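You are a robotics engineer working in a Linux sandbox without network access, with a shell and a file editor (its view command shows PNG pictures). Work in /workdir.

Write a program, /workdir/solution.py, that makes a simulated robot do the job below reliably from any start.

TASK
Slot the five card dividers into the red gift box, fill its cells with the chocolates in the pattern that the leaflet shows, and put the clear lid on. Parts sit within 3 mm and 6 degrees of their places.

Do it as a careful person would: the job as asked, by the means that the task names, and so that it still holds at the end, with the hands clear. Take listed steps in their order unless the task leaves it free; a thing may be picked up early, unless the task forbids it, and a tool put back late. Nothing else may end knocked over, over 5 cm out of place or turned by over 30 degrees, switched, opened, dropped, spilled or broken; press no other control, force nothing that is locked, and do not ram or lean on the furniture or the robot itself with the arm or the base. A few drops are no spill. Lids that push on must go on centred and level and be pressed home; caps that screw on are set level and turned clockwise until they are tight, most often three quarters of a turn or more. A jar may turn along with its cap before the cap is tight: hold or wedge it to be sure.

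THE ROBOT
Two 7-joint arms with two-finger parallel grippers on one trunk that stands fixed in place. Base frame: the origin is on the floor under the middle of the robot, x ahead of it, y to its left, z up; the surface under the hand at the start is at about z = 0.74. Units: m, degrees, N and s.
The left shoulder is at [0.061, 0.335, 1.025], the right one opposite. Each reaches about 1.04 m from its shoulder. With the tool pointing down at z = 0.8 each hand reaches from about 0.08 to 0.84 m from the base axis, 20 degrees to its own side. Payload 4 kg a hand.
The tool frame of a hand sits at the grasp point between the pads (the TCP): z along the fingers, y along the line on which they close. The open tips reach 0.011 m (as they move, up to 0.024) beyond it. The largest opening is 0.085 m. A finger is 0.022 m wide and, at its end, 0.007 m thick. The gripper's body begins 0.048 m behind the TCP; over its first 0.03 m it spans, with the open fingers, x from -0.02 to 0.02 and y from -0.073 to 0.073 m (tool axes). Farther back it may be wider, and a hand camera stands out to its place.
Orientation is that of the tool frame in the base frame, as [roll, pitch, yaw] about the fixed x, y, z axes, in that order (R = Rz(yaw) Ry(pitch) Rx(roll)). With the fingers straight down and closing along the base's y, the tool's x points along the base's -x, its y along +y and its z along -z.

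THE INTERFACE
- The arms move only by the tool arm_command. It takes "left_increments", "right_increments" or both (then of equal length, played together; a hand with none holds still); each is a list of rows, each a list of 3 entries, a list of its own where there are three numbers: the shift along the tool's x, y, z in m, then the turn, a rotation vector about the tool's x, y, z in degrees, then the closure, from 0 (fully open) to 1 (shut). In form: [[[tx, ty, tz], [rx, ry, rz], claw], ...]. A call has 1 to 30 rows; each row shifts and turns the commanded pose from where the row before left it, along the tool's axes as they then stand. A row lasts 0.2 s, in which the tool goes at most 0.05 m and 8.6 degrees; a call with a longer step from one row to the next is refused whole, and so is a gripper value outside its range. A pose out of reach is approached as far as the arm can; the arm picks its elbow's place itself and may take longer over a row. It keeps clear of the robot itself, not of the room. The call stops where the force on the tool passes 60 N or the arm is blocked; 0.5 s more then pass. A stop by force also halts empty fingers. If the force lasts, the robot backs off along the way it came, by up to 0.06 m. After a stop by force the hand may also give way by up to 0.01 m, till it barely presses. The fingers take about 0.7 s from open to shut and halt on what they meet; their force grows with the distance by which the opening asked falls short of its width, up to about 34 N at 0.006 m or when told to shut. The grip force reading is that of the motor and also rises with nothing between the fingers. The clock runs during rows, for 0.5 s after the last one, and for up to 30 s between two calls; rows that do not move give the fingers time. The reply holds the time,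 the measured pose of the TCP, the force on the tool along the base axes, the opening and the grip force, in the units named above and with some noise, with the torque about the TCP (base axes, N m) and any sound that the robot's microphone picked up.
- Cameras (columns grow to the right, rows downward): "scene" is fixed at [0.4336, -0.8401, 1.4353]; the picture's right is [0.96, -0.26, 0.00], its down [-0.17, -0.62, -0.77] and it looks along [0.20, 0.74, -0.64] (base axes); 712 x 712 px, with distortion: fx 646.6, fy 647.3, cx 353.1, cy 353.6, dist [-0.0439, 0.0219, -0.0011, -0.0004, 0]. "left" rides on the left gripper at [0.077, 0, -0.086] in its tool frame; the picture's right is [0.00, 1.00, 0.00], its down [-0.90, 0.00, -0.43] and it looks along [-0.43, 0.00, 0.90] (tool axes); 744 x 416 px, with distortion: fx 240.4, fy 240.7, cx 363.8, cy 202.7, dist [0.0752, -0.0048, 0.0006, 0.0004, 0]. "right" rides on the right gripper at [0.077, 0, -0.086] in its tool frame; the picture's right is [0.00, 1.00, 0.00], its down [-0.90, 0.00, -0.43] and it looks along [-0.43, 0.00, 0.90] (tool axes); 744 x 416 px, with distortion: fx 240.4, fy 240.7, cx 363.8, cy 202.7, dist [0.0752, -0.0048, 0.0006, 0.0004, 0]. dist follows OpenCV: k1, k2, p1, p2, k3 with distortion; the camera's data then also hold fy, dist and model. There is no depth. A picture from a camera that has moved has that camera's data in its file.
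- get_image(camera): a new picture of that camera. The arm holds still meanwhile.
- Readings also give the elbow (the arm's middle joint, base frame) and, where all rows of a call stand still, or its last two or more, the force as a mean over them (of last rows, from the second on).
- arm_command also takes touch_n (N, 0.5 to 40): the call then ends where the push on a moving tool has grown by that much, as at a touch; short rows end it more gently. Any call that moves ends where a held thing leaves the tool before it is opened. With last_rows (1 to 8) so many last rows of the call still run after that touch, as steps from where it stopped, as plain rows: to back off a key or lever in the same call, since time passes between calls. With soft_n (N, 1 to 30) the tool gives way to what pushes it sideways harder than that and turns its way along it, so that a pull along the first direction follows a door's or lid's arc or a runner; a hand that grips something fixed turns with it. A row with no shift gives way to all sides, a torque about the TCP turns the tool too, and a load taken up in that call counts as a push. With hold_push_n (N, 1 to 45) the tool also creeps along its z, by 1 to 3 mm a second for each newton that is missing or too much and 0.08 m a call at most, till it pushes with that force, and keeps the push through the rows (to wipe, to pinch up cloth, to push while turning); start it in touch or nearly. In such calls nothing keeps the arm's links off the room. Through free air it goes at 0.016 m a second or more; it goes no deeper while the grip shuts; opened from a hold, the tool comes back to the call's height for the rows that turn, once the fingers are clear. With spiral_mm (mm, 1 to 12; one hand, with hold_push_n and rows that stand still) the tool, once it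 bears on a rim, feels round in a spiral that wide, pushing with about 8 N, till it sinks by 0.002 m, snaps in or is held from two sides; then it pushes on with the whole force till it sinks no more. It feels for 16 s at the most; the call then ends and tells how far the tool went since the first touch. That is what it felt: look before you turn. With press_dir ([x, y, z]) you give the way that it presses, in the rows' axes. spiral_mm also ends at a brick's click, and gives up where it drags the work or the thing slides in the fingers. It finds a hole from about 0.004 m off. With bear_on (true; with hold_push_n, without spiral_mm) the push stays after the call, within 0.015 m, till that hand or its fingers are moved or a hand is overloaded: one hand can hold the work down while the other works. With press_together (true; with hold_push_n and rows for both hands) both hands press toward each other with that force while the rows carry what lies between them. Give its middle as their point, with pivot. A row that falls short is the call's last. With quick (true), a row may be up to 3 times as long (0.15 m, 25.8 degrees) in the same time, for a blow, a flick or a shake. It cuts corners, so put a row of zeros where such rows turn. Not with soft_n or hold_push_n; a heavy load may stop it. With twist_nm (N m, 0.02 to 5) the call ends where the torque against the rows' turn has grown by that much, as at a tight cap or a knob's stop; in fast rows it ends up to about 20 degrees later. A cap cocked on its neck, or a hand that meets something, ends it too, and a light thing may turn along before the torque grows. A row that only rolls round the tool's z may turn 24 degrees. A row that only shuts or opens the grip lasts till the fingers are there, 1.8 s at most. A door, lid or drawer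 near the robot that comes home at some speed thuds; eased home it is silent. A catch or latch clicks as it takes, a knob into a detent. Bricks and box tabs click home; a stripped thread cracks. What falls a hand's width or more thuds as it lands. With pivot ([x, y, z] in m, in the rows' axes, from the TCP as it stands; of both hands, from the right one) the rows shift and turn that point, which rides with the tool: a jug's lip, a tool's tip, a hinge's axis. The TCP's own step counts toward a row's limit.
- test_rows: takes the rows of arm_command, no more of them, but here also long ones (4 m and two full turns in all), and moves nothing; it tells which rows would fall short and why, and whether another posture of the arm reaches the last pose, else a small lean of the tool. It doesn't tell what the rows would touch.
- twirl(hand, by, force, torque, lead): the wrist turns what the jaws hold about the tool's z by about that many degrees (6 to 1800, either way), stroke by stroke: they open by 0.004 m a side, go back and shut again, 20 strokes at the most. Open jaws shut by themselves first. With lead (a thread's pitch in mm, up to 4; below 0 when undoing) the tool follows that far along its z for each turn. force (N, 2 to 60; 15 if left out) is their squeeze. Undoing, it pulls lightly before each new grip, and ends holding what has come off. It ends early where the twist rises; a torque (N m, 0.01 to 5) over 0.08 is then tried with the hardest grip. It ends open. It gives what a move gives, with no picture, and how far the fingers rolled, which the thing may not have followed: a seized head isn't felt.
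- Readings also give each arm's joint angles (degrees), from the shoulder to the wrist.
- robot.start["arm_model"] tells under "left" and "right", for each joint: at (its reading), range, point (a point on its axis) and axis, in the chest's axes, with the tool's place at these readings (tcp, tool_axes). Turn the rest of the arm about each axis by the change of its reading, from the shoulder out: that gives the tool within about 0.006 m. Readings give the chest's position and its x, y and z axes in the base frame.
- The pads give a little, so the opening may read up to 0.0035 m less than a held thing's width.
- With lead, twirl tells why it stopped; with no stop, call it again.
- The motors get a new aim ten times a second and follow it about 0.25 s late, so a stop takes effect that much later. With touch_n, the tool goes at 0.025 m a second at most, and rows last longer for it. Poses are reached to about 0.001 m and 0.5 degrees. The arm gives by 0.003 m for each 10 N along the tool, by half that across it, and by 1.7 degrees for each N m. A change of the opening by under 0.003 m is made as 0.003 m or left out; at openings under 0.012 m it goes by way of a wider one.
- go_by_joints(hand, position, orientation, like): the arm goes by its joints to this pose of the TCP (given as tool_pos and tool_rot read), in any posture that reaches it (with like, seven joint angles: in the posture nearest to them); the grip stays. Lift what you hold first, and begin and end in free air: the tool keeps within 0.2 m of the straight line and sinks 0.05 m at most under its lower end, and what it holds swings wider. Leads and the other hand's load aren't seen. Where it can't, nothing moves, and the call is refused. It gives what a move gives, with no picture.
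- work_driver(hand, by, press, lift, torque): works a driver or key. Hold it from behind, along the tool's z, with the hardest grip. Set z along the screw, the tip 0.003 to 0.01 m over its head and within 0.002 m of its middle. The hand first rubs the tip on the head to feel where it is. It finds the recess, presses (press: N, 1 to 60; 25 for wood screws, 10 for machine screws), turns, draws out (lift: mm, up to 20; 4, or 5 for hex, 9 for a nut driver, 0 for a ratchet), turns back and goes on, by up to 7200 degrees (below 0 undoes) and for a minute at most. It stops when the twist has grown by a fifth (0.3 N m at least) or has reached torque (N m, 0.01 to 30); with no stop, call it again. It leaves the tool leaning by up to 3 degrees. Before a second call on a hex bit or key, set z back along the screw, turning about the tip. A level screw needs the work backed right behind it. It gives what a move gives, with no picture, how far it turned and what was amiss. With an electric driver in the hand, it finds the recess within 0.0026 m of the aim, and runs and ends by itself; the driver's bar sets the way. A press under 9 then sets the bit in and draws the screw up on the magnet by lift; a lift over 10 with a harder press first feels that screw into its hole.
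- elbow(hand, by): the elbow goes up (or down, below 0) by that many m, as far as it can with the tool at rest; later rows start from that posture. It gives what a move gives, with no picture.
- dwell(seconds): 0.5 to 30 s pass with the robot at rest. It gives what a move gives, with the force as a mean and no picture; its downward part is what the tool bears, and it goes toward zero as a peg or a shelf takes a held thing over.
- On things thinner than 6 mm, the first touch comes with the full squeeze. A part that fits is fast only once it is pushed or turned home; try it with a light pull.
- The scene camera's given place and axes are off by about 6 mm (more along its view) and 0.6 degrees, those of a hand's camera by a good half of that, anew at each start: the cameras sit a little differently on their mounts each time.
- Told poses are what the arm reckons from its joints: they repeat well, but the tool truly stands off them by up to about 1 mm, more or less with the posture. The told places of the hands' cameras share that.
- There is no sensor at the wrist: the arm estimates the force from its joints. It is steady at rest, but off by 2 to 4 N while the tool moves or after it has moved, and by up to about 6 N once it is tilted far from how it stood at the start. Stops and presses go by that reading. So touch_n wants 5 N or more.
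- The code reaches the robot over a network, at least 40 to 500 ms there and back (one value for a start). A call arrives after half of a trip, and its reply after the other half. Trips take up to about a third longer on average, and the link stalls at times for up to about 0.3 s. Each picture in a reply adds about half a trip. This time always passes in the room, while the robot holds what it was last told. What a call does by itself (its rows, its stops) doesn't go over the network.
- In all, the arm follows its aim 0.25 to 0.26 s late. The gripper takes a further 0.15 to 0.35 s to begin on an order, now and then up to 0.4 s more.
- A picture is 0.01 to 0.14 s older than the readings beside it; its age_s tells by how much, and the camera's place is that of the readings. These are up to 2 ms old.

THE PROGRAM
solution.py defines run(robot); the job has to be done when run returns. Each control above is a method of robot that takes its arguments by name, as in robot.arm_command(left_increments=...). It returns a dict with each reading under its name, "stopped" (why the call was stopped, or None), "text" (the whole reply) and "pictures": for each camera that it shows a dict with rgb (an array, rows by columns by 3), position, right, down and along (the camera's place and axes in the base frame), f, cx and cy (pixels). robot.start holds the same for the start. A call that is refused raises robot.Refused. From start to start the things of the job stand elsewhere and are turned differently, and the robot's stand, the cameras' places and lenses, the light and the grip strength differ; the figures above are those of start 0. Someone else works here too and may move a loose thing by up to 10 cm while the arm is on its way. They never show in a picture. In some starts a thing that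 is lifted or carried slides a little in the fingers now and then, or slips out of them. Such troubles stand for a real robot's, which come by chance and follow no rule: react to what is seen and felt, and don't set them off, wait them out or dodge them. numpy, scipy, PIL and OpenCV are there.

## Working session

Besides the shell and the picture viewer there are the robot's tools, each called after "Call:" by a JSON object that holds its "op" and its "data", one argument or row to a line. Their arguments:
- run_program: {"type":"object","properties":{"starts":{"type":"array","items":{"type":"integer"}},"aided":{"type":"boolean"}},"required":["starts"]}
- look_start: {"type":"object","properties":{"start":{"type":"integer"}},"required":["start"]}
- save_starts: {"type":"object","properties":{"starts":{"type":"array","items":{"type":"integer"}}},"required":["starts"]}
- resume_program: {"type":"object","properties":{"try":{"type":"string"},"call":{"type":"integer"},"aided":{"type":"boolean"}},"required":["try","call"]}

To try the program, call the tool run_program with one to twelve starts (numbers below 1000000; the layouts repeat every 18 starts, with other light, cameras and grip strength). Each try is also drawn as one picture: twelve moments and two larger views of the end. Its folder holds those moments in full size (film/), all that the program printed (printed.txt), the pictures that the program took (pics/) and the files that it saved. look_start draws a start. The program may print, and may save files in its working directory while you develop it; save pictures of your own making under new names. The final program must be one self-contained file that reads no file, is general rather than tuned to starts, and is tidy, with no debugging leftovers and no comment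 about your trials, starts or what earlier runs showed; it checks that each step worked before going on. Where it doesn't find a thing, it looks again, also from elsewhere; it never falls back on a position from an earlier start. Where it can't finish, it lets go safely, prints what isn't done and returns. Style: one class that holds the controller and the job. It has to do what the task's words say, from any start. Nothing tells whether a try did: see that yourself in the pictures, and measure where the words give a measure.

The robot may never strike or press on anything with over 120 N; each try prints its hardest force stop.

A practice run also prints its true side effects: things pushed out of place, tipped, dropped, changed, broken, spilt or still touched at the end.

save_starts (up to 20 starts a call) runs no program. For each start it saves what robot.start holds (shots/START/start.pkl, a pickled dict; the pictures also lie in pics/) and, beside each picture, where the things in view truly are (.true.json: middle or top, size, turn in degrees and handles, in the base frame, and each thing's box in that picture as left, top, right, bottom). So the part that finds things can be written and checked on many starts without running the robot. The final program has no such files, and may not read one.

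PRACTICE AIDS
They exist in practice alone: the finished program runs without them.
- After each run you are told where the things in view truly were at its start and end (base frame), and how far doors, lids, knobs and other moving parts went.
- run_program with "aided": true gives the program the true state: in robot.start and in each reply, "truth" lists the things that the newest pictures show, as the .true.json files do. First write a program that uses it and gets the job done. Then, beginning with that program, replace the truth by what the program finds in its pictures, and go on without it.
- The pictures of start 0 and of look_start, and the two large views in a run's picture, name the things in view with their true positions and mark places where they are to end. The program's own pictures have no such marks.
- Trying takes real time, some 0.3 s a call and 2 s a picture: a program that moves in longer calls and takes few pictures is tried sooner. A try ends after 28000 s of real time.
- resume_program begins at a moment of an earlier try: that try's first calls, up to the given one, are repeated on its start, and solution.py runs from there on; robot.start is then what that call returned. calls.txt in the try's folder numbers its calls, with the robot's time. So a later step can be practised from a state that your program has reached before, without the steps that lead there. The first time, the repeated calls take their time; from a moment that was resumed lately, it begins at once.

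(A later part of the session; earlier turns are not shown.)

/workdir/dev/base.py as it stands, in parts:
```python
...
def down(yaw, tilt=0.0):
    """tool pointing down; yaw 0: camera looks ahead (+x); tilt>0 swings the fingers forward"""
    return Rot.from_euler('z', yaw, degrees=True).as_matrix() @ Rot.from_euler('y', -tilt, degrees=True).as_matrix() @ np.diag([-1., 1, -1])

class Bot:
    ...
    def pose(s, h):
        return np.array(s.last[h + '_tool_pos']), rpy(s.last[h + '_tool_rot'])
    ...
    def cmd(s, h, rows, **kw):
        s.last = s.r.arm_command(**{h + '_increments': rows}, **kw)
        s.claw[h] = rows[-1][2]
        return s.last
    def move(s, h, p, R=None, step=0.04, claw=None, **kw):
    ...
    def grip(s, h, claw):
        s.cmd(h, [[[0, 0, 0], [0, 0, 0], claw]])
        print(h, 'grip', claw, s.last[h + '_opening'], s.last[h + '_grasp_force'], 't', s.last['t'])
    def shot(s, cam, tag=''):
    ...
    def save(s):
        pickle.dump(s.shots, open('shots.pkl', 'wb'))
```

```bash
cd /workdir; cat > dev/truth.py <<'EOF'
import json
def truth(i):
    T={}
    for c in ['scene','left','right']:
        for t in json.load(open(f'/workdir/shots/{i}/pics/000_{c}.true.json'))['things']:
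            T[(t['name'],tuple(t['centre']))]=t
    return list(T.values())
EOF
python3 -c "
import sys; sys.path.insert(0,'dev')
from truth import truth
import numpy as np
for i in list(range(18))+[18,19,29,37,47,500001]:
    T=truth(i); C=[t for t in T if 'choc' in t['name'] or 'truf' in t['name']]
    P=np.array([t['centre'] for t in C]); D=np.linalg.norm(P[:,None,:2]-P[None,:,:2],axis=2)+np.eye(len(P))
    b=[t for t in T if 'box' in t['name']][0]
    print(i,len(C),'box',b['centre'],b['yaw'],'x',P[:,0].min(),P[:,0].max(),'y',P[:,1].min(),P[:,1].max(),'mind %.3f'%D.min(),[(t['name'],t['centre'],t['tilt'],t['size'],t['foot_top_z']) for t in T if t['tilt']!=0])
"
```

```text
0 10 box [0.578, 0.036, 0.751] 180.0 x 0.464 0.759 y -0.409 -0.057 mind 0.064 []
1 10 box [0.614, 0.083, 0.751] 51.0 x 0.533 0.786 y -0.353 0.0 mind 0.051 [('white truffle', [0.677, -0.353, 0.753], 125, [0.028, 0.028, 0.024], [0.732, 0.774])]
2 10 box [0.643, 0.061, 0.751] 1.0 x 0.491 0.789 y -0.328 0.06 mind 0.049 [('raspberry chocolate', [0.658, -0.066, 0.753], 91, [0.028, 0.028, 0.022], [0.733, 0.773])]
3 10 box [0.625, 0.086, 0.751] -91.0 x 0.506 0.807 y -0.323 0.209 mind 0.065 []
4 10 box [0.584, 0.142, 0.751] -89.0 x 0.443 0.737 y -0.3 0.223 mind 0.056 []
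5 10 box [0.508, 0.084, 0.751] 135.0 x 0.486 0.816 y -0.447 -0.163 mind 0.052 []
6 10 box [0.448, 0.066, 0.751] -178.0 x 0.501 0.837 y -0.351 0.187 mind 0.058 []
7 10 box [0.593, 0.019, 0.751] 169.0 x 0.464 0.765 y -0.375 0.154 mind 0.055 []
8 10 box [0.596, -0.077, 0.751] -86.0 x 0.445 0.763 y -0.466 -0.119 mind 0.052 [('dark chocolate', [0.506, -0.391, 0.757], 33, [0.028, 0.028, 0.024], [0.737, 0.778])]
9 10 box [0.576, 0.035, 0.751] -21.0 x 0.489 0.793 y -0.419 -0.13 mind 0.048 []
10 10 box [0.613, 0.144, 0.751] 113.0 x 0.442 0.758 y -0.324 0.083 mind 0.059 []
11 10 box [0.595, 0.063, 0.751] 21.0 x 0.437 0.757 y -0.417 0.03 mind 0.068 [('raspberry chocolate', [0.544, -0.087, 0.756], 37, [0.028, 0.028, 0.022], [0.738, 0.775])]
12 10 box [0.646, 0.077, 0.751] -92.0 x 0.513 0.811 y -0.344 0.104 mind 0.065 [('dark chocolate', [0.775, -0.076, 0.757], 30, [0.028, 0.028, 0.024], [0.737, 0.777])]
13 10 box [0.536, 0.089, 0.751] -109.0 x 0.459 0.758 y -0.382 -0.06 mind 0.060 []
14 10 box [0.435, 0.194, 0.751] 109.0 x 0.474 0.781 y -0.376 -0.018 mind 0.067 [('white truffle', [0.781, -0.31, 0.754], 76, [0.028, 0.028, 0.024], [0.732, 0.776])]
15 10 box [0.485, 0.173, 0.751] -1.0 x 0.463 0.76 y -0.329 -0.01 mind 0.044 []
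16 10 box [0.552, 0.091, 0.751] -177.0 x 0.477 0.768 y -0.314 0.209 mind 0.054 []
17 10 box [0.539, 0.114, 0.751] 91.0 x 0.454 0.724 y -0.345 -0.02 mind 0.049 [('raspberry chocolate', [0.724, -0.16, 0.756], 31, [0.028, 0.028, 0.022], [0.736, 0.775])]
18 10 box [0.578, 0.036, 0.751] 180.0 x 0.464 0.759 y -0.409 -0.057 mind 0.064 []
19 10 box [0.614, 0.083, 0.751] 51.0 x 0.533 0.786 y -0.353 0.0 mind 0.051 [('white truffle', [0.677, -0.353, 0.753], 125, [0.028, 0.028, 0.024], [0.732, 0.774])]
29 10 box [0.595, 0.063, 0.751] 21.0 x 0.437 0.757 y -0.417 0.03 mind 0.068 [('raspberry chocolate', [0.544, -0.087, 0.756], 37, [0.028, 0.028, 0.022], [0.738, 0.775])]
37 10 box [0.614, 0.083, 0.751] 51.0 x 0.533 0.786 y -0.353 0.0 mind 0.051 [('white truffle', [0.677, -0.353, 0.753], 125, [0.028, 0.028, 0.024], [0.732, 0.774])]
47 10 box [0.595, 0.063, 0.751] 21.0 x 0.437 0.757 y -0.417 0.03 mind 0.068 [('raspberry chocolate', [0.544, -0.087, 0.756], 37, [0.028, 0.028, 0.022], [0.738, 0.775])]
500001 10 box [0.485, 0.173, 0.751] -1.0 x 0.463 0.76 y -0.329 -0.01 mind 0.044 []
```

```bash
cd /workdir; cat > dev/e2.py <<'EOF'
def run(robot):
    b = Bot(robot)
    L = 'left'; Rr = 'right'
    b.move(Rr, [0.40, -0.40, 1.0], down(0))
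    tgt=np.array([0.40, 0.18, 0.80])
    b.move(L, tgt, down(30))
    for k in range(3):
        b.cmd(L, [[[0,0,0],[0,0,0],0]]); print('still', b.last['left_tool_pos'], b.last['left_tool_rot'], b.last['t'])
    for k in range(4): b.move(L, tgt, down(30))
    for k in range(6):
        b.cmd(L, [[[0.0003,0,0],[0,0,0],0]]); print('x+.3', b.last['left_tool_pos'], b.last['left_tool_rot'], b.last['t'])
    for k in range(6):
        b.cmd(L, [[[0.0,0,0],[0,0,0.2],0]]); print('rz+.2', b.last['left_tool_pos'], b.last['left_tool_rot'], b.last['t'])
    b.move(L, tgt, down(0))
    for c in [0, 0.2, 0.4, 0.55, 0.67, 0.8, 0.9, 1.0]:
        b.grip(L, c)
        b.move(L, [0.40,0.18,0.772], down(0))
        b.move(L, [0.40,0.18,0.742], down(0), step=0.002, touch_n=5)
        r=robot.dwell(seconds=0.5); b.last=r; print('touch', c, r['left_opening'], r['left_tool_pos'], r['left_ft_force'])
        b.move(L, [0.40,0.18,0.785], down(0))
    for c in [0.95,0.9,0.85,0.8,0.7,0.68,0.66,0.62,0.6,0.5,0.0]: b.grip(L,c)
    c0=np.array([0.578,0.036])
    def view(h,yaw,tilt,z,fwd):
        d=np.array([np.cos(np.radians(yaw)),np.sin(np.radians(yaw))])
        b.move(h,[*(c0+fwd*d),z],down(yaw,tilt)); b.shot(h,f'box {yaw} {tilt} {z}')
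    b.move(L, [0.45,0.15,0.85], down(0))
    for yaw,tilt,z,fwd in [(0,0,0.83,0.04),(0,0,0.92,0.04),(45,0,0.83,0.04),(90,0,0.82,0.04),(135,0,0.83,0.04),(180,0,0.83,0.04),(180,-20,0.83,0.03),(90,-20,0.82,0.03),(90,20,0.82,0.0),(0,-20,0.83,0.02),(0,20,0.82,0.0),(-45,0,0.83,0.04),(-90,0,0.83,0.04)]:
        view(L,yaw,tilt,z,fwd)
    b.move(L,[0.55,0.036,0.80],down(0))
    for c in [0.3,0.6,0.8,1.0]:
        b.grip(L,c); b.shot(L,f'claw {c}')
    b.move(L, [0.40,0.40,1.0], down(0))
    for yaw,tilt,z,fwd in [(0,0,0.83,0.04),(0,0,0.92,0.04),(45,0,0.83,0.04),(90,0,0.82,0.04),(135,0,0.83,0.04),(90,-20,0.82,0.03),(90,20,0.82,0.0),(0,-20,0.83,0.02),(0,20,0.82,0.0),(-45,0,0.83,0.04),(-90,0,0.83,0.04)]:
        view(Rr,yaw,tilt,z,fwd)
    b.save()
EOF
cat dev/base.py dev/e2.py > solution.py
```

```text
(no output)
```

Call:
{"op": "run_program", "data": {
  "starts": [0],
  "aided": true
}}

```text
start 0: the program ran to its end; ended at 137 s after 132 calls; force stops 0; side effects: none; picture: runs/004_start0/film.png
truly, at the start (base frame, m): red gift box middle [0.578, 0.036, 0.751], turned 180.0 degrees; long card divider middle [0.621, 0.327, 0.756], turned -98.0 degrees; long card divider middle [0.558, 0.335, 0.756], turned -98.0 degrees; short card divider middle [0.494, 0.344, 0.756], turned -98.0 degrees; short card divider middle [0.526, 0.34, 0.756], turned -98.0 degrees; short card divider middle [0.589, 0.331, 0.756], turned -98.0 degrees; dark chocolate middle [0.464, -0.36, 0.752], turned 159.0 degrees; dark chocolate middle [0.599, -0.319, 0.764], turned 15.0 degrees; dark chocolate middle [0.741, -0.057, 0.752], turned 70.0 degrees; dark chocolate middle [0.636, -0.22, 0.764], turned 30.0 degrees; raspberry chocolate middle [0.659, -0.368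, 0.751], turned -161.0 degrees; raspberry chocolate middle [0.739, -0.319, 0.751], turned -47.0 degrees; raspberry chocolate middle [0.602, -0.398, 0.751], turned 58.0 degrees; raspberry chocolate middle [0.521, -0.313, 0.763], turned -77.0 degrees; white truffle middle [0.759, -0.172, 0.752], turned -136.0 degrees; white truffle middle [0.537, -0.409, 0.752], turned -176.0 degrees
truly, at the end (base frame, m): red gift box middle [0.578, 0.036, 0.751], turned 180.0 degrees; long card divider middle [0.621, 0.327, 0.756], turned -98.0 degrees; long card divider middle [0.558, 0.335, 0.756], turned -98.0 degrees; short card divider middle [0.589, 0.331, 0.756], turned -98.0 degrees; dark chocolate middle [0.464, -0.36, 0.752], turned 159.0 degrees; dark chocolate middle [0.599, -0.319, 0.764], turned 15.0 degrees; dark chocolate middle [0.741, -0.057, 0.752], turned 70.0 degrees; dark chocolate middle [0.636, -0.22, 0.764], turned 30.0 degrees; raspberry chocolate middle [0.659, -0.368, 0.751], turned -161.0 degrees; raspberry chocolate middle [0.739, -0.319, 0.751], turned -47.0 degrees; raspberry chocolate middle [0.602, -0.398, 0.751], turned 58.0 degrees; raspberry chocolate middle [0.521, -0.313, 0.763], turned -77.0 degrees; white truffle middle [0.759, -0.172, 0.752], turned -136.0 degrees; white truffle middle [0.537, -0.409, 0.752], turned -176.0 degrees; gold praline middle [0.46, -0.165, 0.752], turned -138.0 degrees; gold praline middle [0.527, -0.073, 0.753], turned 177.0 degrees
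.6 0.034 0.0 t 111.6
shot 14 left claw 0.6 
left grip 0.8 0.0173 0.0 t 112.9
shot 15 left claw 0.8 
left grip 1.0 0.0 25.6 t 114.1
shot 16 left claw 1.0 
left move [0.4 0.4 1. ] err mm [0.8 0.4 1.2] deg [-0.   0.1  0.1] F [1.2, -1.1, -1.8] t 117.3 J [-61.5, 58.0, -111.5, 104.5, 53.1, 99.8, 127.4] open 0.0 25.5
right move [0.618 0.036 0.83 ] err mm [ 0.6 -0.4 -0.7] deg [-0.2  0.1  0. ] F [2.0, 0.3, 0.4] t 120.5 J [21.6, 65.6, -38.1, 44.8, 35.1, 78.0, 132.0] open 0.0853 0.1
shot 17 right box 0 0 0.83 
right move [0.618 0.036 0.92 ] err mm [-1.1  0.3  0.4] deg [ 0.2 -0.1  0. ] F [2.7, 0.4, 2.7] t 121.9 J [23.2, 61.0, -38.7, 36.8, 33.1, 88.7, 134.8] open 0.0853 0.1
shot 18 right box 0 0 0.92 
right move [0.6063 0.0643 0.83  ] err mm [ 0.62 -0.08 -0.3 ] deg [-0.14 -0.    0.2 ] F [1.9, 0.7, 2.0] t 123.8 J [23.6, 67.6, -43.3, 42.4, 40.2, 80.2, 173.6] open 0.0853 0.1
shot 19 right box 45 0 0.83 
right move [0.578 0.076 0.82 ] err mm [19.5 -8.8  6.7] deg [  0.    0.  -31.1] F [1.1, 0.8, 0.4] t 125.8 J [18.6, 84.3, -99.2, 44.7, 92.5, 100.4, 175.4] open 0.0853 0.0
shot 20 right box 90 0 0.82 
right move [0.5497 0.0643 0.83  ] err mm [47.78  1.52 -2.8 ] deg [ -0.    0.  -76.1] F [2.0, 1.0, 0.2] t 126.7 J [18.2, 83.4, -96.6, 45.0, 90.0, 99.3, 175.3] open 0.0853 0.0
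shot 21 right box 135 0 0.83 
right move [0.578 0.066 0.82 ] err mm [19.5 -0.2  6.9] deg [ 19.5   -5.43 -30.78] F [2.2, 1.1, 0.3] t 127.5 J [18.2, 83.4, -96.6, 45.0, 90.0, 99.3, 175.3] open 0.0853 0.0
shot 22 right box 90 -20 0.82 
right move [0.578 0.036 0.82 ] err mm [18.8 28.3  5.9] deg [-18.48   5.26 -29.67] F [1.3, 0.9, 0.6] t 128.3 J [16.9, 83.7, -97.0, 47.3, 89.9, 98.4, 175.3] open 0.0853 0.1
shot 23 right box 90 20 0.82 
right move [0.598 0.036 0.83 ] err mm [-1.2  5.2 -0.6] deg [ 1.94 -4.03 11.1 ] F [1.9, 1.8, 1.4] t 130.6 J [31.9, 83.0, -93.5, 1.1, 85.6, 111.1, 156.4] open 0.0853 0.0
shot 24 right box 0 -20 0.83 
right move [0.578 0.036 0.82 ] err mm [-0.3 -0.4  0. ] deg [ 0.28 -0.   -0.2 ] F [0.0, -0.3, 2.0] t 132.8 J [8.6, 80.1, -88.6, 81.0, 100.0, 89.8, 90.3] open 0.0853 0.1
shot 25 right box 0 20 0.82 
right move [0.6063 0.0077 0.83  ] err mm [-0.58  0.48  0.2 ] deg [-0.07  0.35  0.1 ] F [2.3, 1.6, 1.3] t 134.9 J [10.0, 82.5, -95.2, 53.4, 86.7, 98.9, 71.1] open 0.0853 0.1
shot 26 right box -45 0 0.83 
right move [ 0.578 -0.004  0.83 ] err mm [ 1.2 -0.4 -0.1] deg [ 0.  -0.2 -0. ] F [1.3, 1.2, 0.6] t 136.7 J [6.2, 81.6, -94.2, 63.4, 84.5, 97.4, 19.7] open 0.0853 0.0
shot 27 right box -90 0 0.83
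```

```bash
cd /workdir; grep -v "^shot" runs/004_start0/printed.txt | sed -e 's/err mm//; s/open 0.*//' | cut -c1-170 | awk 'NR<=21 || /touch|grip|stopped/ || (NR>75 && NR<98)' | head -90
```

```text
right move [ 0.4 -0.4  1. ]  [0.  0.5 0.2] deg [ 0.1 -0.1  0. ] F [2.5, -0.2, -1.0] t 1.9 J [-58.3, 15.9, -57.8, 105.0, 14.6, 66.9, 175.7] 
left move [0.4  0.18 0.8 ]  [-0.3  0.4  0.1] deg [0.16 0.32 0.1 ] F [-1.2, 0.4, 0.7] t 3.9 J [11.8, 32.8, -16.2, 118.9, 17.1, 30.8, 109.5] 
still [0.3996, 0.1805, 0.8001] [179.8, -0.1, -150.0] 4.7
still [0.3996, 0.1804, 0.8002] [179.8, -0.1, -150.0] 5.4
still [0.3996, 0.1804, 0.8002] [179.8, -0.1, -150.0] 6.2
left move [0.4  0.18 0.8 ]  [ 0.2 -0.7  0.4] deg [ 0.06 -0.31 -0.  ] F [-0.7, 0.2, -0.5] t 7.0 J [12.2, 32.6, -15.9, 119.2, 17.4, 30.1, 109.2] 
left move [0.4  0.18 0.8 ]  [ 0.   0.1 -0.8] deg [-0.24  0.21  0.  ] F [0.6, 0.5, -1.3] t 7.7 J [11.4, 32.9, -16.4, 119.0, 17.1, 30.4, 109.9] 
left move [0.4  0.18 0.8 ]  [0.2 0.4 0.1] deg [-0.19  0.12  0.  ] F [0.1, 0.4, -1.4] t 8.5 J [11.4, 32.8, -16.4, 119.0, 17.1, 30.5, 109.8] 
left move [0.4  0.18 0.8 ]  [-0.1 -0.6  0.1] deg [ 0.36 -0.02  0.  ] F [0.3, 0.2, -1.3] t 9.3 J [12.3, 32.7, -15.9, 119.0, 17.5, 30.6, 109.0] 
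x+.3 [0.3998, 0.1795, 0.8] [179.7, 0.2, -150.0] 10.0
x+.3 [0.3998, 0.1795, 0.8] [179.7, 0.2, -150.0] 10.8
x+.3 [0.3985, 0.1791, 0.8] [179.7, 0.2, -150.0] 11.6
x+.3 [0.3985, 0.1792, 0.8] [179.7, 0.2, -150.0] 12.3
x+.3 [0.3985, 0.1792, 0.8] [179.7, 0.2, -150.0] 13.1
x+.3 [0.3985, 0.1792, 0.8] [179.7, 0.2, -150.0] 13.8
rz+.2 [0.3985, 0.1792, 0.8] [179.7, 0.2, -150.0] 14.7
rz+.2 [0.3986, 0.1792, 0.8001] [179.7, 0.2, -150.5] 15.5
rz+.2 [0.3985, 0.1792, 0.8] [179.7, 0.2, -150.5] 16.2
rz+.2 [0.3985, 0.1792, 0.8] [179.7, 0.2, -150.5] 17.0
rz+.2 [0.3986, 0.1792, 0.8] [179.7, 0.2, -151.0] 17.8
rz+.2 [0.3985, 0.1792, 0.8] [179.7, 0.2, -151.0] 18.6
left grip 0 0.0853 0.1 t 20.8
stopped stopped in row 13 (left hand): the force on the tool changed by as much as was asked; the commanded pose now lies on the row's line, as far along as the tool got
touch 0 0.0853 [0.4008, 0.1804, 0.7506] [-0.1, 0.1, -0.7]
left grip 0.2 0.0683 0.2 t 27.7
stopped stopped in row 11 (left hand): the force on the tool changed by as much as was asked; the commanded pose now lies on the row's line, as far along as the tool got
touch 0.2 0.0683 [0.4001, 0.1801, 0.7567] [-1.1, -1.6, 0.2]
left grip 0.4 0.0513 0.1 t 34.4
stopped stopped in row 8 (left hand): the force on the tool changed by as much as was asked; the commanded pose now lies on the row's line, as far along as the tool got
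touch 0.4 0.0513 [0.4006, 0.1804, 0.7605] [0.3, 1.2, -0.5]
left grip 0.55 0.0384 0.0 t 40.3
stopped stopped in row 6 (left hand): the force on the tool changed by as much as was asked; the commanded pose now lies on the row's line, as far along as the tool got
touch 0.55 0.0384 [0.4007, 0.1804, 0.7627] [0.6, -0.1, 1.2]
left grip 0.67 0.0286 0.0 t 45.9
stopped stopped in row 6 (left hand): the force on the tool changed by as much as was asked; the commanded pose now lies on the row's line, as far along as the tool got
touch 0.67 0.0286 [0.4006, 0.1803, 0.7637] [-0.6, 0.1, -0.2]
left grip 0.8 0.0173 0.0 t 51.5
stopped stopped in row 6 (left hand): the force on the tool changed by as much as was asked; the commanded pose now lies on the row's line, as far along as the tool got
touch 0.8 0.0173 [0.4005, 0.1801, 0.7642] [-0.2, -1.2, -0.5]
left grip 0.9 0.0088 0.0 t 57.3
stopped stopped in row 6 (left hand): the force on the tool changed by as much as was asked; the commanded pose now lies on the row's line, as far along as the tool got
touch 0.9 0.0088 [0.4003, 0.1798, 0.7642] [-0.1, -0.3, 0.0]
left grip 1.0 0.0 27.6 t 62.9
stopped stopped in row 7 (left hand): the force on the tool changed by as much as was asked; the commanded pose now lies on the row's line, as far along as the tool got
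touch 1.0 0.0 [0.4004, 0.1804, 0.7638] [-0.1, -1.6, -1.2]
left grip 0.95 0.0041 0.0 t 68.5
left grip 0.9 0.0082 0.0 t 69.5
left grip 0.85 0.0129 0.0 t 70.7
left grip 0.8 0.0167 0.1 t 71.8
left grip 0.7 0.0258 0.0 t 73.0
left grip 0.68 0.0258 0.0 t 73.8
left grip 0.66 0.0289 0.1 t 75.0
left grip 0.62 0.0326 0.0 t 76.3
left grip 0.6 0.0326 0.2 t 77.1
left grip 0.5 0.0428 0.1 t 78.2
left grip 0.0 0.0853 0.2 t 79.6
left move [0.45 0.15 0.85]  [ 0.2 -0.6  0.2] deg [ 0.1 -0.3  0.1] F [-1.7, 0.0, -1.1] t 80.9 J [3.1, 34.7, -31.9, 105.4, 24.6, 46.7, 132.3] 
left move [0.618 0.036 0.83 ]  [-1.   0.1 -1.6] deg [0.2 0.3 0.1] F [-1.2, 0.6, -1.6] t 82.7 J [16.0, 58.5, -29.2, 58.2, 26.4, 69.5, 137.7] 
left move [0.618 0.036 0.92 ]  [0.2 0.1 1.2] deg [-0.4  0.  -0.3] F [-0.1, 0.4, -2.6] t 83.9 J [16.1, 53.4, -31.0, 51.0, 24.4, 80.6, 140.4] 
left move [0.6063 0.0643 0.83  ]  [-0.18  0.32 -0.1 ] deg [-0.    0.14  0.1 ] F [0.6, -0.9, -1.4] t 85.8 J [16.4, 53.6, -20.3, 65.6, 18.0, 63.9, 97.9] 
left move [0.578 0.076 0.82 ]  [-0.4  0.  -0.3] deg [-0.   0.1  0. ] F [-0.6, -1.4, -0.4] t 87.7 J [21.6, 49.0, -8.3, 75.0, 7.4, 56.6, 58.8] 
left move [0.5497 0.0643 0.83  ]  [ 0.08  0.72 -0.7 ] deg [-0.07 -0.35  0.2 ] F [1.1, -1.1, -1.9] t 89.5 J [30.0, 45.2, 3.0, 80.2, -2.4, 54.3, 18.3] 
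left move [0.538 0.036 0.83 ]  [-0.3 -0.2 -0.2] deg [ 0.   0.2 -0.1] F [0.6, -0.5, -1.4] t 91.4 J [39.2, 46.3, 14.1, 78.9, -12.3, 56.5, -22.3] 
left move [0.548 0.036 0.83 ]  [ 0.5 -0.6  0.6] deg [ 0.19 -0.   -0.23] F [-0.1, -0.1, -1.6] t 92.8 J [52.0, 40.6, 22.8, 97.8, -6.0, 27.6, -31.3] 
left move [0.578 0.066 0.82 ]  [ 0.9  0.5 -0.5] deg [ 0.1  -0.28 -0.2 ] F [-1.6, -1.2, 1.3] t 95.8 J [-1.9, 51.6, -34.3, 83.8, 11.0, 43.3, 63.2] 
left move [0.578 0.036 0.82 ]  [-0.1  1.1  0.9] deg [-0.2   0.28  0.3 ] F [0.1, 1.1, -2.7] t 97.5 J [32.6, 60.9, -12.5, 52.4, 25.9, 82.0, 42.8] 
left move [0.598 0.036 0.83 ]  [-0.3 -1.1 -0.1] deg [-0.09 -0.3  -0.07] F [-0.4, -1.9, -0.3] t 100.9 J [17.3, 73.7, -39.2, 27.5, 26.3, 100.9, 145.1] 
left move [0.578 0.036 0.82 ]  [-1.   0.1 -0.3] deg [ 0.19  0.3  -0.13] F [-1.3, 1.9, -2.2] t 102.9 J [17.2, 47.2, -30.7, 91.6, 55.3, 42.2, 102.7] 
left move [0.6063 0.0077 0.83  ]  [-0.08 -1.22 -0.8 ] deg [ 0.14 -0.14 -0.2 ] F [1.2, 0.7, -1.8] t 105.0 J [12.6, 64.1, -49.6, 56.9, 45.2, 75.6, 171.3] 
left move [ 0.578 -0.004  0.83 ]  [17.6  7.5 -0.4] deg [-0.   0.  27.7] F [-0.9, 0.1, -1.6] t 106.7 J [7.3, 82.1, -94.5, 58.8, 85.5, 98.0, 175.6] 
left move [0.55  0.036 0.8  ]  [ 0.  -0.4  0.2] deg [ 0.  -0.3  0.2] F [-1.0, -1.7, -0.9] t 109.0 J [0.2, 82.9, -92.1, 76.1, 83.9, 93.7, 103.2] 
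left grip 0.3 0.0598 0.1 t 110.2
left grip 0.6 0.034 0.0 t 111.6
left grip 0.8 0.0173 0.0 t 112.9
left grip 1.0 0.0 25.6 t 114.1
```

```bash
cd /workdir; cat > dev/vis0.py <<'EOF'
import numpy as np, cv2, pickle
from scipy.spatial.transform import Rotation as Rot
from scipy.optimize import least_squares
class View:
    def __init__(s,pic):
        s.rgb=pic['rgb']; s.img=s.rgb.astype(np.float32)
        s.p0=np.array(pic['position'],float)
        s.R0=Rot.from_matrix(np.array([pic['right'],pic['down'],pic['along']],float).T).as_matrix()
        s.f=np.array([pic['f'],pic.get('fy',pic['f'])]); s.c=np.array([pic['cx'],pic['cy']]); s.d=np.array(pic.get('dist',np.zeros(5)),float)
        s.mount(np.zeros(6)); s.tag=pic.get('tag'); s.cam=pic.get('cam')
    def mount(s,m):
        s.p=s.p0+s.R0@m[:3]; s.R=s.R0@Rot.from_rotvec(m[3:]).as_matrix()
    def proj(s,P):
        q=(np.asarray(P)-s.p)@s.R; z=np.maximum(q[...,2],1e-3); x=q[...,0]/z; y=q[...,1]/z
        r2=np.minimum(x*x+y*y,4.0); k1,k2,p1,p2,k3=s.d; g=1+r2*(k1+r2*(k2+r2*k3))
        return np.stack([x*g+2*p1*x*y+p2*(r2+2*x*x), y*g+p1*(r2+2*y*y)+2*p2*x*y],-1)*s.f+s.c
    def ray(s,uv):
        uv=np.asarray(uv,float); K=np.array([[s.f[0],0,s.c[0]],[0,s.f[1],s.c[1]],[0,0,1]])
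        n=cv2.undistortPointsIter(uv.reshape(-1,1,2),K,s.d,None,None,(3,30,1e-7)).reshape(uv.shape)
        d=np.concatenate([n,np.ones(n.shape[:-1]+(1,))],-1)@s.R.T
        return d/np.linalg.norm(d,axis=-1,keepdims=True)
    def onz(s,uv,z):
        d=s.ray(uv); return s.p+d*((z-s.p[2])/d[...,2])[...,None]
    def sample(s,uv,img=None):
        img=s.img if img is None else img
        sh=uv.shape[:-1]; m=uv.reshape(sh[0],-1,2).astype(np.float32)
        o=cv2.remap(img,m[...,0],m[...,1],cv2.INTER_LINEAR,borderMode=cv2.BORDER_REPLICATE)
        return o.reshape(sh+img.shape[2:])
def rz(a): c,s=np.cos(a),np.sin(a); return np.array([[c,-s,0],[s,c,0],[0,0,1]])
def edges(v,P,T,O,w,r=4.0):
    """P points, T tangents, O a direction toward which the channel w rises"""
    q=v.proj(P); t=v.proj(P+1e-3*T)-q; t/=np.linalg.norm(t,axis=1,keepdims=True)+1e-9
    n=np.stack([-t[:,1],t[:,0]],1); n*=np.sign(np.sum(n*(v.proj(P+1e-3*O)-q),1))[:,None]
    s=np.arange(-r-2,r+2.01,0.5); a=np.arange(-2,2.1,1)
    uv=q[:,None,None]+n[:,None,None]*s[None,:,None,None]+t[:,None,None]*a[None,None,:,None]
    col=v.sample(uv).mean(2); pr=col@w
    g=pr[:,3:]-pr[:,:-3]; g=(g[:,1:]+g[:,:-1])/2; sg=s[2:-2]
    k=np.clip(np.argmax(g,1),1,g.shape[1]-2); i=np.arange(len(P))
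    a_,b_,c_=g[i,k-1],g[i,k],g[i,k+1]
    off=sg[k]+0.5*np.clip(0.5*(a_-c_)/np.minimum(a_-2*b_+c_,-1e-6),-1,1)
    e=q+n*off[:,None]
    lo=v.sample((e-n*2.5)[:,None])[:,0]; hi=v.sample((e+n*2.5)[:,None])[:,0]
    H,W=v.img.shape[:2]; ok=(e[:,0]>4)&(e[:,0]<W-5)&(e[:,1]>4)&(e[:,1]<H-5)&(np.abs(off)<r-0.4)
    return e,n,b_,lo,hi,ok
def ortho(v,c,yaw,z,half,res=0.00025):
    a=np.arange(-half[0],half[0],res); b=np.arange(-half[1],half[1],res)
    A,B=np.meshgrid(a,-b); P=np.stack([A,B,0*A],-1)@rz(yaw).T+[c[0],c[1],z]
    return v.sample(v.proj(P))
EOF
cat > dev/cal1.py <<'EOF'
import sys; sys.path.insert(0,'dev')
from vis0 import *
S=pickle.load(open('runs/004_start0/shots.pkl','rb'))
V=[View(s) for s in S if s['tag'].startswith('box')]
names='ai bi ao bo zf tf af bf zt'.split()
g=np.array([0.080,0.060,0.0825,0.0625,0.004,0.003,0.0905,0.0705,0.022])
def pts(g,pose,spec):
    # spec rows: side, frac, kind
    ai,bi,ao,bo,zf,tf,af,bf,zt=g
    tab={0:(ai,bi,zf),1:(ai,bi,zt),2:(ao,bo,zt),3:(af,bf,tf),4:(af,bf,0),5:(ai,bi,zt),6:(ao,bo,zt)}
    U=np.array([[1,0,0],[0,1,0],[-1,0,0],[0,-1,0]],float)[spec[:,0].astype(int)]; T=np.stack([-U[:,1],U[:,0],0*U[:,0]],1)
    d=np.array([tab[int(k)] for k in spec[:,2]])
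    P=(U+T*spec[:,1:2])*np.c_[d[:,:2],0*d[:,0]]+np.c_[0*d[:,:2],d[:,2]]
    R=rz(pose[2]); return P@R.T+[pose[0],pose[1],0.74],T@R.T,U@R.T
def meas(v,g,pose,r):
    out=[]; c=rz(pose[2]).T@(v.p-[pose[0],pose[1],0.74]); ai,bi,ao,bo,zf,tf,af,bf,zt=g
    for s in range(4):
        cu=[c[0],c[1],-c[0],-c[1]][s]; i,o,f=[(ai,ao,af),(bi,bo,bf)][s%2]
        fr=np.linspace(-.85,.85,30)
        if s%2==0: fr=fr[np.abs(np.abs(fr)*0.06-0.02)>0.011]
        L=[]
        wr=np.array([1,-1.6,0.6])
        L.append((0 if cu<i else 1,np.array([0,1.,0]),-1))
        hid=o+(o-cu)*(zt-tf)/(c[2]-zt)
        if hid>f+0.001: L.append((2,wr,-1))
        elif hid<f-0.002: L.append((3 if cu<f else 4,wr,-1))
        if cu<i-0.03: L.append((5,np.array([1.,0,0]),1))
        for k,w,sg in L:
            spec=np.c_[np.full(len(fr),s),fr,np.full(len(fr),k)]
            P,T,U=pts(g,pose,spec); e,n,st,lo,hi,ok=edges(v,P,T,U*sg,w,r if k!=5 else min(r,2))
            red=lambda c:(c[:,0]>1.5*c[:,1])&(c[:,2]>c[:,1])
            if k<2: ok&=(st>12)&(hi[:,1]>70)&(lo[:,0]>1.15*lo[:,1])
            elif k==5: ok&=(st>6)&red(lo)&(r<3)
            else: ok&=(st>6)&red(hi)&(lo[:,0]>1.15*lo[:,2])
            out.append((spec[ok],e[ok],n[ok]))
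    return [np.concatenate(x) for x in zip(*out)]
for cam in ['left','right']:
    W=[v for v in V if v.cam==cam]
    x=np.r_[np.zeros(6),0.578,0.036,0,g[:6],np.zeros(6*len(W))]
    def setm(x):
        for j,v in enumerate(W):
            v.mount(x[:6]); d=x[15+6*j:21+6*j]; v.p=v.p+d[:3]; v.R=Rot.from_rotvec(d[3:]).as_matrix()@v.R
        return np.r_[x[9:15],g[6:]]
    for r in [10,6,3,2.5,2.5]:
        gg=setm(x); M=[meas(v,gg,x[6:9],r) for v in W]
        def res(x):
            gg=setm(x); o=[np.sum((v.proj(pts(gg,x[6:9],m[0])[0])-m[1])*m[2],1) for v,m in zip(W,M)]
            o=np.concatenate(o); o=np.sign(o)*np.sqrt(np.log1p((o/0.5)**2))*0.5/0.3
            d=x[15:].reshape(-1,6)
            return np.r_[o,(d/[5e-4,5e-4,5e-4,1e-3,1e-3,1e-3]).ravel()*2,(x[9:15]-g[:6])/(0.002 if r<5 else 1e-4)]
        x=least_squares(res,x,x_scale=1e-3,max_nfev=12).x
    gg=setm(x)
    print(cam,'mount mm',np.round(x[:3]*1e3,2),'deg',np.round(np.degrees(x[3:6]),3),'box',np.round(x[6:8],4),np.degrees(x[8]),dict(zip(names,np.round(gg*1e3,2).tolist())))
    for j,(v,m) in enumerate(zip(W,M)):
        o=np.sum((v.proj(pts(gg,x[6:9],m[0])[0])-m[1])*m[2],1); d=x[15+6*j:21+6*j]
        print(v.tag,len(o),'med %.2f'%np.median(abs(o)),{int(k):round(float(np.median(o[m[0][:,2]==k])),2) for k in np.unique(m[0][:,2])},np.round(d[:3]*1e3,2),np.round(np.degrees(d[3:]),2))
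    if cam=='left':
        cv2.imwrite('v/a.png',np.vstack([ortho(W[3],x[6:8],x[8],0.762,(0.1,0.08),0.0002),ortho(W[0],x[6:8],x[8],0.762,(0.1,0.08),0.0002)])[...,::-1])
    np.save(f'v/mount0_{cam}.npy',x[:9])
EOF
time python3 dev/cal1.py
```

```text
left mount mm [-0.33 -0.59  1.8 ] deg [-0.096  0.464 -0.542] box [0.5779 0.0355] -0.15544324598378875 {'ai': 80.24, 'bi': 59.84, 'ao': 83.13, 'bo': 62.76, 'zf': 4.51, 'tf': 5.12, 'af': 90.5, 'bf': 70.5, 'zt': 22.0}
box 0 0 0.83 122 med 0.12 {0: -0.04, 2: 0.04, 5: -0.04} [ 0.28  0.37 -0.29] [ 0.02 -0.03  0.01]
box 0 0 0.92 147 med 0.16 {0: 0.01, 3: -0.37, 5: 0.41} [ 0.54 -0.3   0.77] [-0.02 -0.04 -0.02]
box 45 0 0.83 170 med 0.12 {0: 0.06, 2: 0.01, 3: 0.14, 5: 0.12} [-0.22 -0.05 -0.34] [-0.   -0.01  0.02]
box 90 0 0.82 204 med 0.13 {0: 0.04, 2: -0.05, 3: 0.1, 5: 0.03} [-0.23 -0.08 -0.06] [0.02 0.02 0.01]
box 135 0 0.83 183 med 0.11 {0: 0.0, 2: 0.04, 3: 0.01, 5: 0.1} [-0.01  0.14 -0.02] [ 0.   -0.01  0.01]
box 180 0 0.83 111 med 0.14 {0: -0.11, 2: 0.15, 5: -0.06} [ 0.07  0.17 -0.21] [ 0.   -0.01 -0.  ]
box 180 -20 0.83 137 med 0.13 {0: -0.06, 2: 0.11, 5: -0.09} [ 0.35 -0.15  0.71] [-0.01 -0.01 -0.01]
box 90 -20 0.82 156 med 0.12 {0: 0.03, 2: -0.07, 3: -0.11, 5: 0.01} [-0.35 -0.8   0.32] [-0.03  0.01 -0.03]
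box 90 20 0.82 220 med 0.26 {0: 0.12, 1: 0.31, 2: 0.1, 4: -0.1, 5: 0.46} [0.38 1.02 0.58] [-0.07  0.    0.04]
box 0 -20 0.83 106 med 0.09 {0: 0.02, 2: 0.0, 5: -0.03} [-0.5   0.32 -0.34] [0.01 0.02 0.03]
box 0 20 0.82 181 med 0.14 {0: -0.02, 1: -0.08, 2: 0.06, 5: 0.19} [-0.09 -0.08 -0.19] [-0.01 -0.04 -0.01]
box -45 0 0.83 168 med 0.14 {0: -0.02, 2: -0.1, 3: -0.02, 5: -0.13} [-0.34 -0.54  0.14] [-0.02  0.01 -0.05]
box -90 0 0.83 151 med 0.10 {0: -0.01, 2: -0.0, 3: 0.14, 5: -0.08} [ 0.13 -0.02 -0.13] [-0.01  0.   -0.03]
right mount mm [ 2.21  2.89 -5.09] deg [-0.185  0.151 -0.577] box [0.5776 0.036 ] 0.017836910005227035 {'ai': 79.14, 'bi': 59.0, 'ao': 82.24, 'bo': 62.08, 'zf': 5.19, 'tf': 1.6, 'af': 90.5, 'bf': 70.5, 'zt': 22.0}
box 0 0 0.83 92 med 0.05 {0: -0.01, 2: 0.03} [ 0.   -0.45  0.01] [-0.02 -0.   -0.02]
box 0 0 0.92 170 med 0.16 {0: 0.09, 2: 0.33, 3: -0.14} [-0.1   0.07 -0.63] [ 0.01  0.01 -0.01]
box 45 0 0.83 153 med 0.07 {0: -0.0, 2: -0.01, 3: 0.13, 5: -0.09} [ 0.05 -0.22 -0.26] [-0.   -0.01  0.02]
box 90 0 0.82 155 med 0.06 {0: -0.01, 2: 0.01, 3: 0.05, 5: 0.06} [ 0.02 -0.    0.24] [ 0.01 -0.   -0.01]
box 135 0 0.83 155 med 0.05 {0: 0.02, 2: -0.01, 3: 0.05, 5: 0.11} [-0.04  0.09  0.03] [ 0.01 -0.    0.01]
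box 90 -20 0.82 158 med 0.06 {0: 0.0, 2: -0.01, 3: 0.04, 5: 0.06} [-0.06  0.07  0.01] [ 0.01 -0.    0.01]
box 90 20 0.82 160 med 0.05 {0: 0.0, 2: 0.02, 3: -0.01, 5: 0.07} [-0.3   0.13  0.06] [0.01 0.   0.01]
box 0 -20 0.83 110 med 0.06 {0: -0.02, 2: 0.03, 3: 0.06, 5: -0.04} [ 0.28 -0.03  0.04] [ 0.   -0.02 -0.01]
box 0 20 0.82 170 med 0.10 {0: -0.01, 1: 0.06, 2: 0.04, 5: 0.16} [ 0.11  0.1  -0.02] [0.01 0.04 0.  ]
box -45 0 0.83 141 med 0.04 {0: -0.01, 2: 0.02, 3: 0.01, 5: -0.04} [0.07 0.08 0.11] [ 0.   -0.   -0.01]
box -90 0 0.83 169 med 0.09 {0: 0.01, 2: -0.02, 3: -0.06, 5: -0.43} [-0.03  0.17  0.37] [0.02 0.   0.01][ WARN:0@9.423] global loadsave.cpp:1063 imwrite_ Unsupported depth image for selected encoder is fallbacked to CV_8U.

real	0m14.320s
user	0m23.198s
sys	0m0.343s
```

View /workdir/v/a.png

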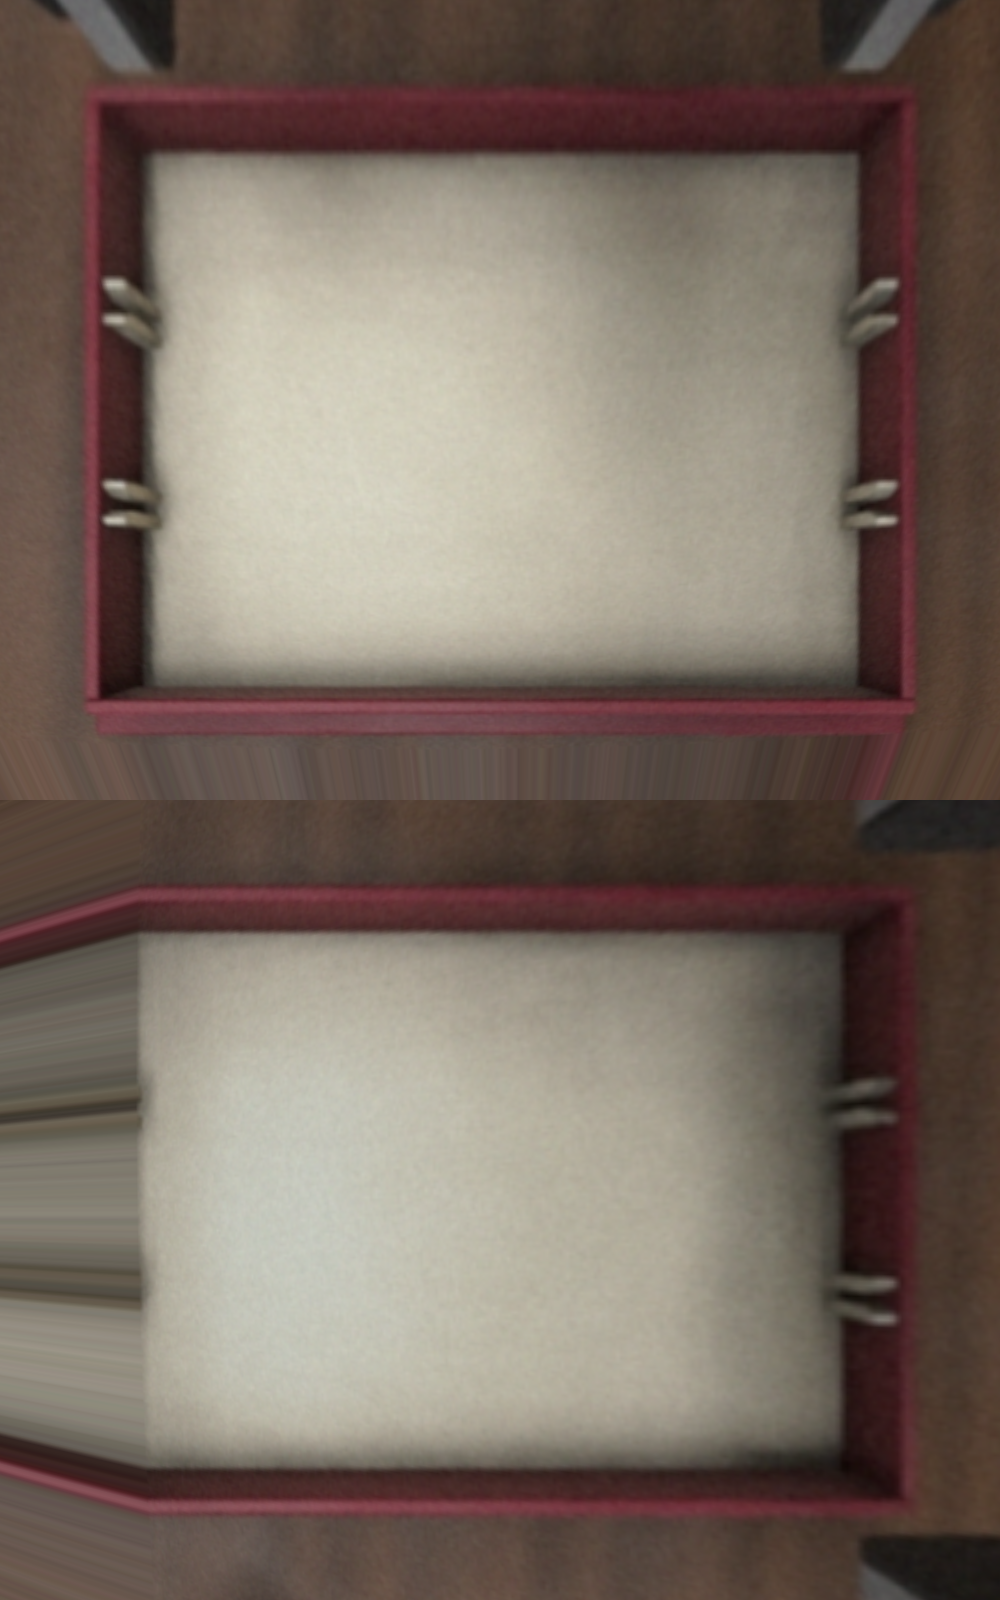

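```bash
cd /workdir; cat > dev/e3.py <<'EOF'
def run(robot):
    b = Bot(robot)
    L = 'left'; Rr = 'right'
    b.move(Rr, [0.40, -0.40, 1.0], down(-30))
    aim=list(b.pose(L))
    def go(p,R=None,n=None,pad=0,tag='',**kw):
        p=np.array(p,float); p0,R0=aim; R=R0 if R is None else R
        rv = Rot.from_matrix(R0.T @ R).as_rotvec(degrees=True)
        n = n or int(max(1, np.ceil(np.linalg.norm(p - p0) / 0.04), np.ceil(np.linalg.norm(rv) / 8)))
        out=[]
        for i in range(n):
            Ri = R0 @ Rot.from_rotvec(rv * i / n, degrees=True).as_matrix()
            out.append([(Ri.T @ (p - p0) / n).tolist(), (rv / n).tolist(), b.claw[L]])
        out+=[[[0,0,0],[0,0,0],b.claw[L]]]*pad
        b.cmd(L,out,**kw); aim[:]=p,R
        q,Q=b.pose(L)
        print(tag,np.round(p,4),'n',n,'err',np.round((q-p)*1e3,1),np.round(Rot.from_matrix(Q@R.T).as_rotvec(degrees=True),2),b.last['left_ft_force'],b.last['t'],b.last['stopped'])
    P=np.array([0.5,0.2,0.85])
    for k in range(3):
        go(P,down(90),tag='A'); go(P+[0,0,0.01],tag='B')
    for k in range(3):
        go(P,down(90),n=5,tag='A5'); go(P+[0,0,0.01],n=5,tag='B5')
    for k in range(8): go(P+[0.0004*k,0,0],tag='x')
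    for k in range(8): go(P+[0,0,-0.002*k],tag='z')
    for k in range(5): go(P,down(90+0.2*k),tag='yaw')
    for k in range(4): go(P+[0.01*k,0.0033*k,0],down(60),pad=2,tag='xy')
    b.save()
EOF
cat dev/base.py dev/e3.py > solution.py
```

```text
(no output)
```

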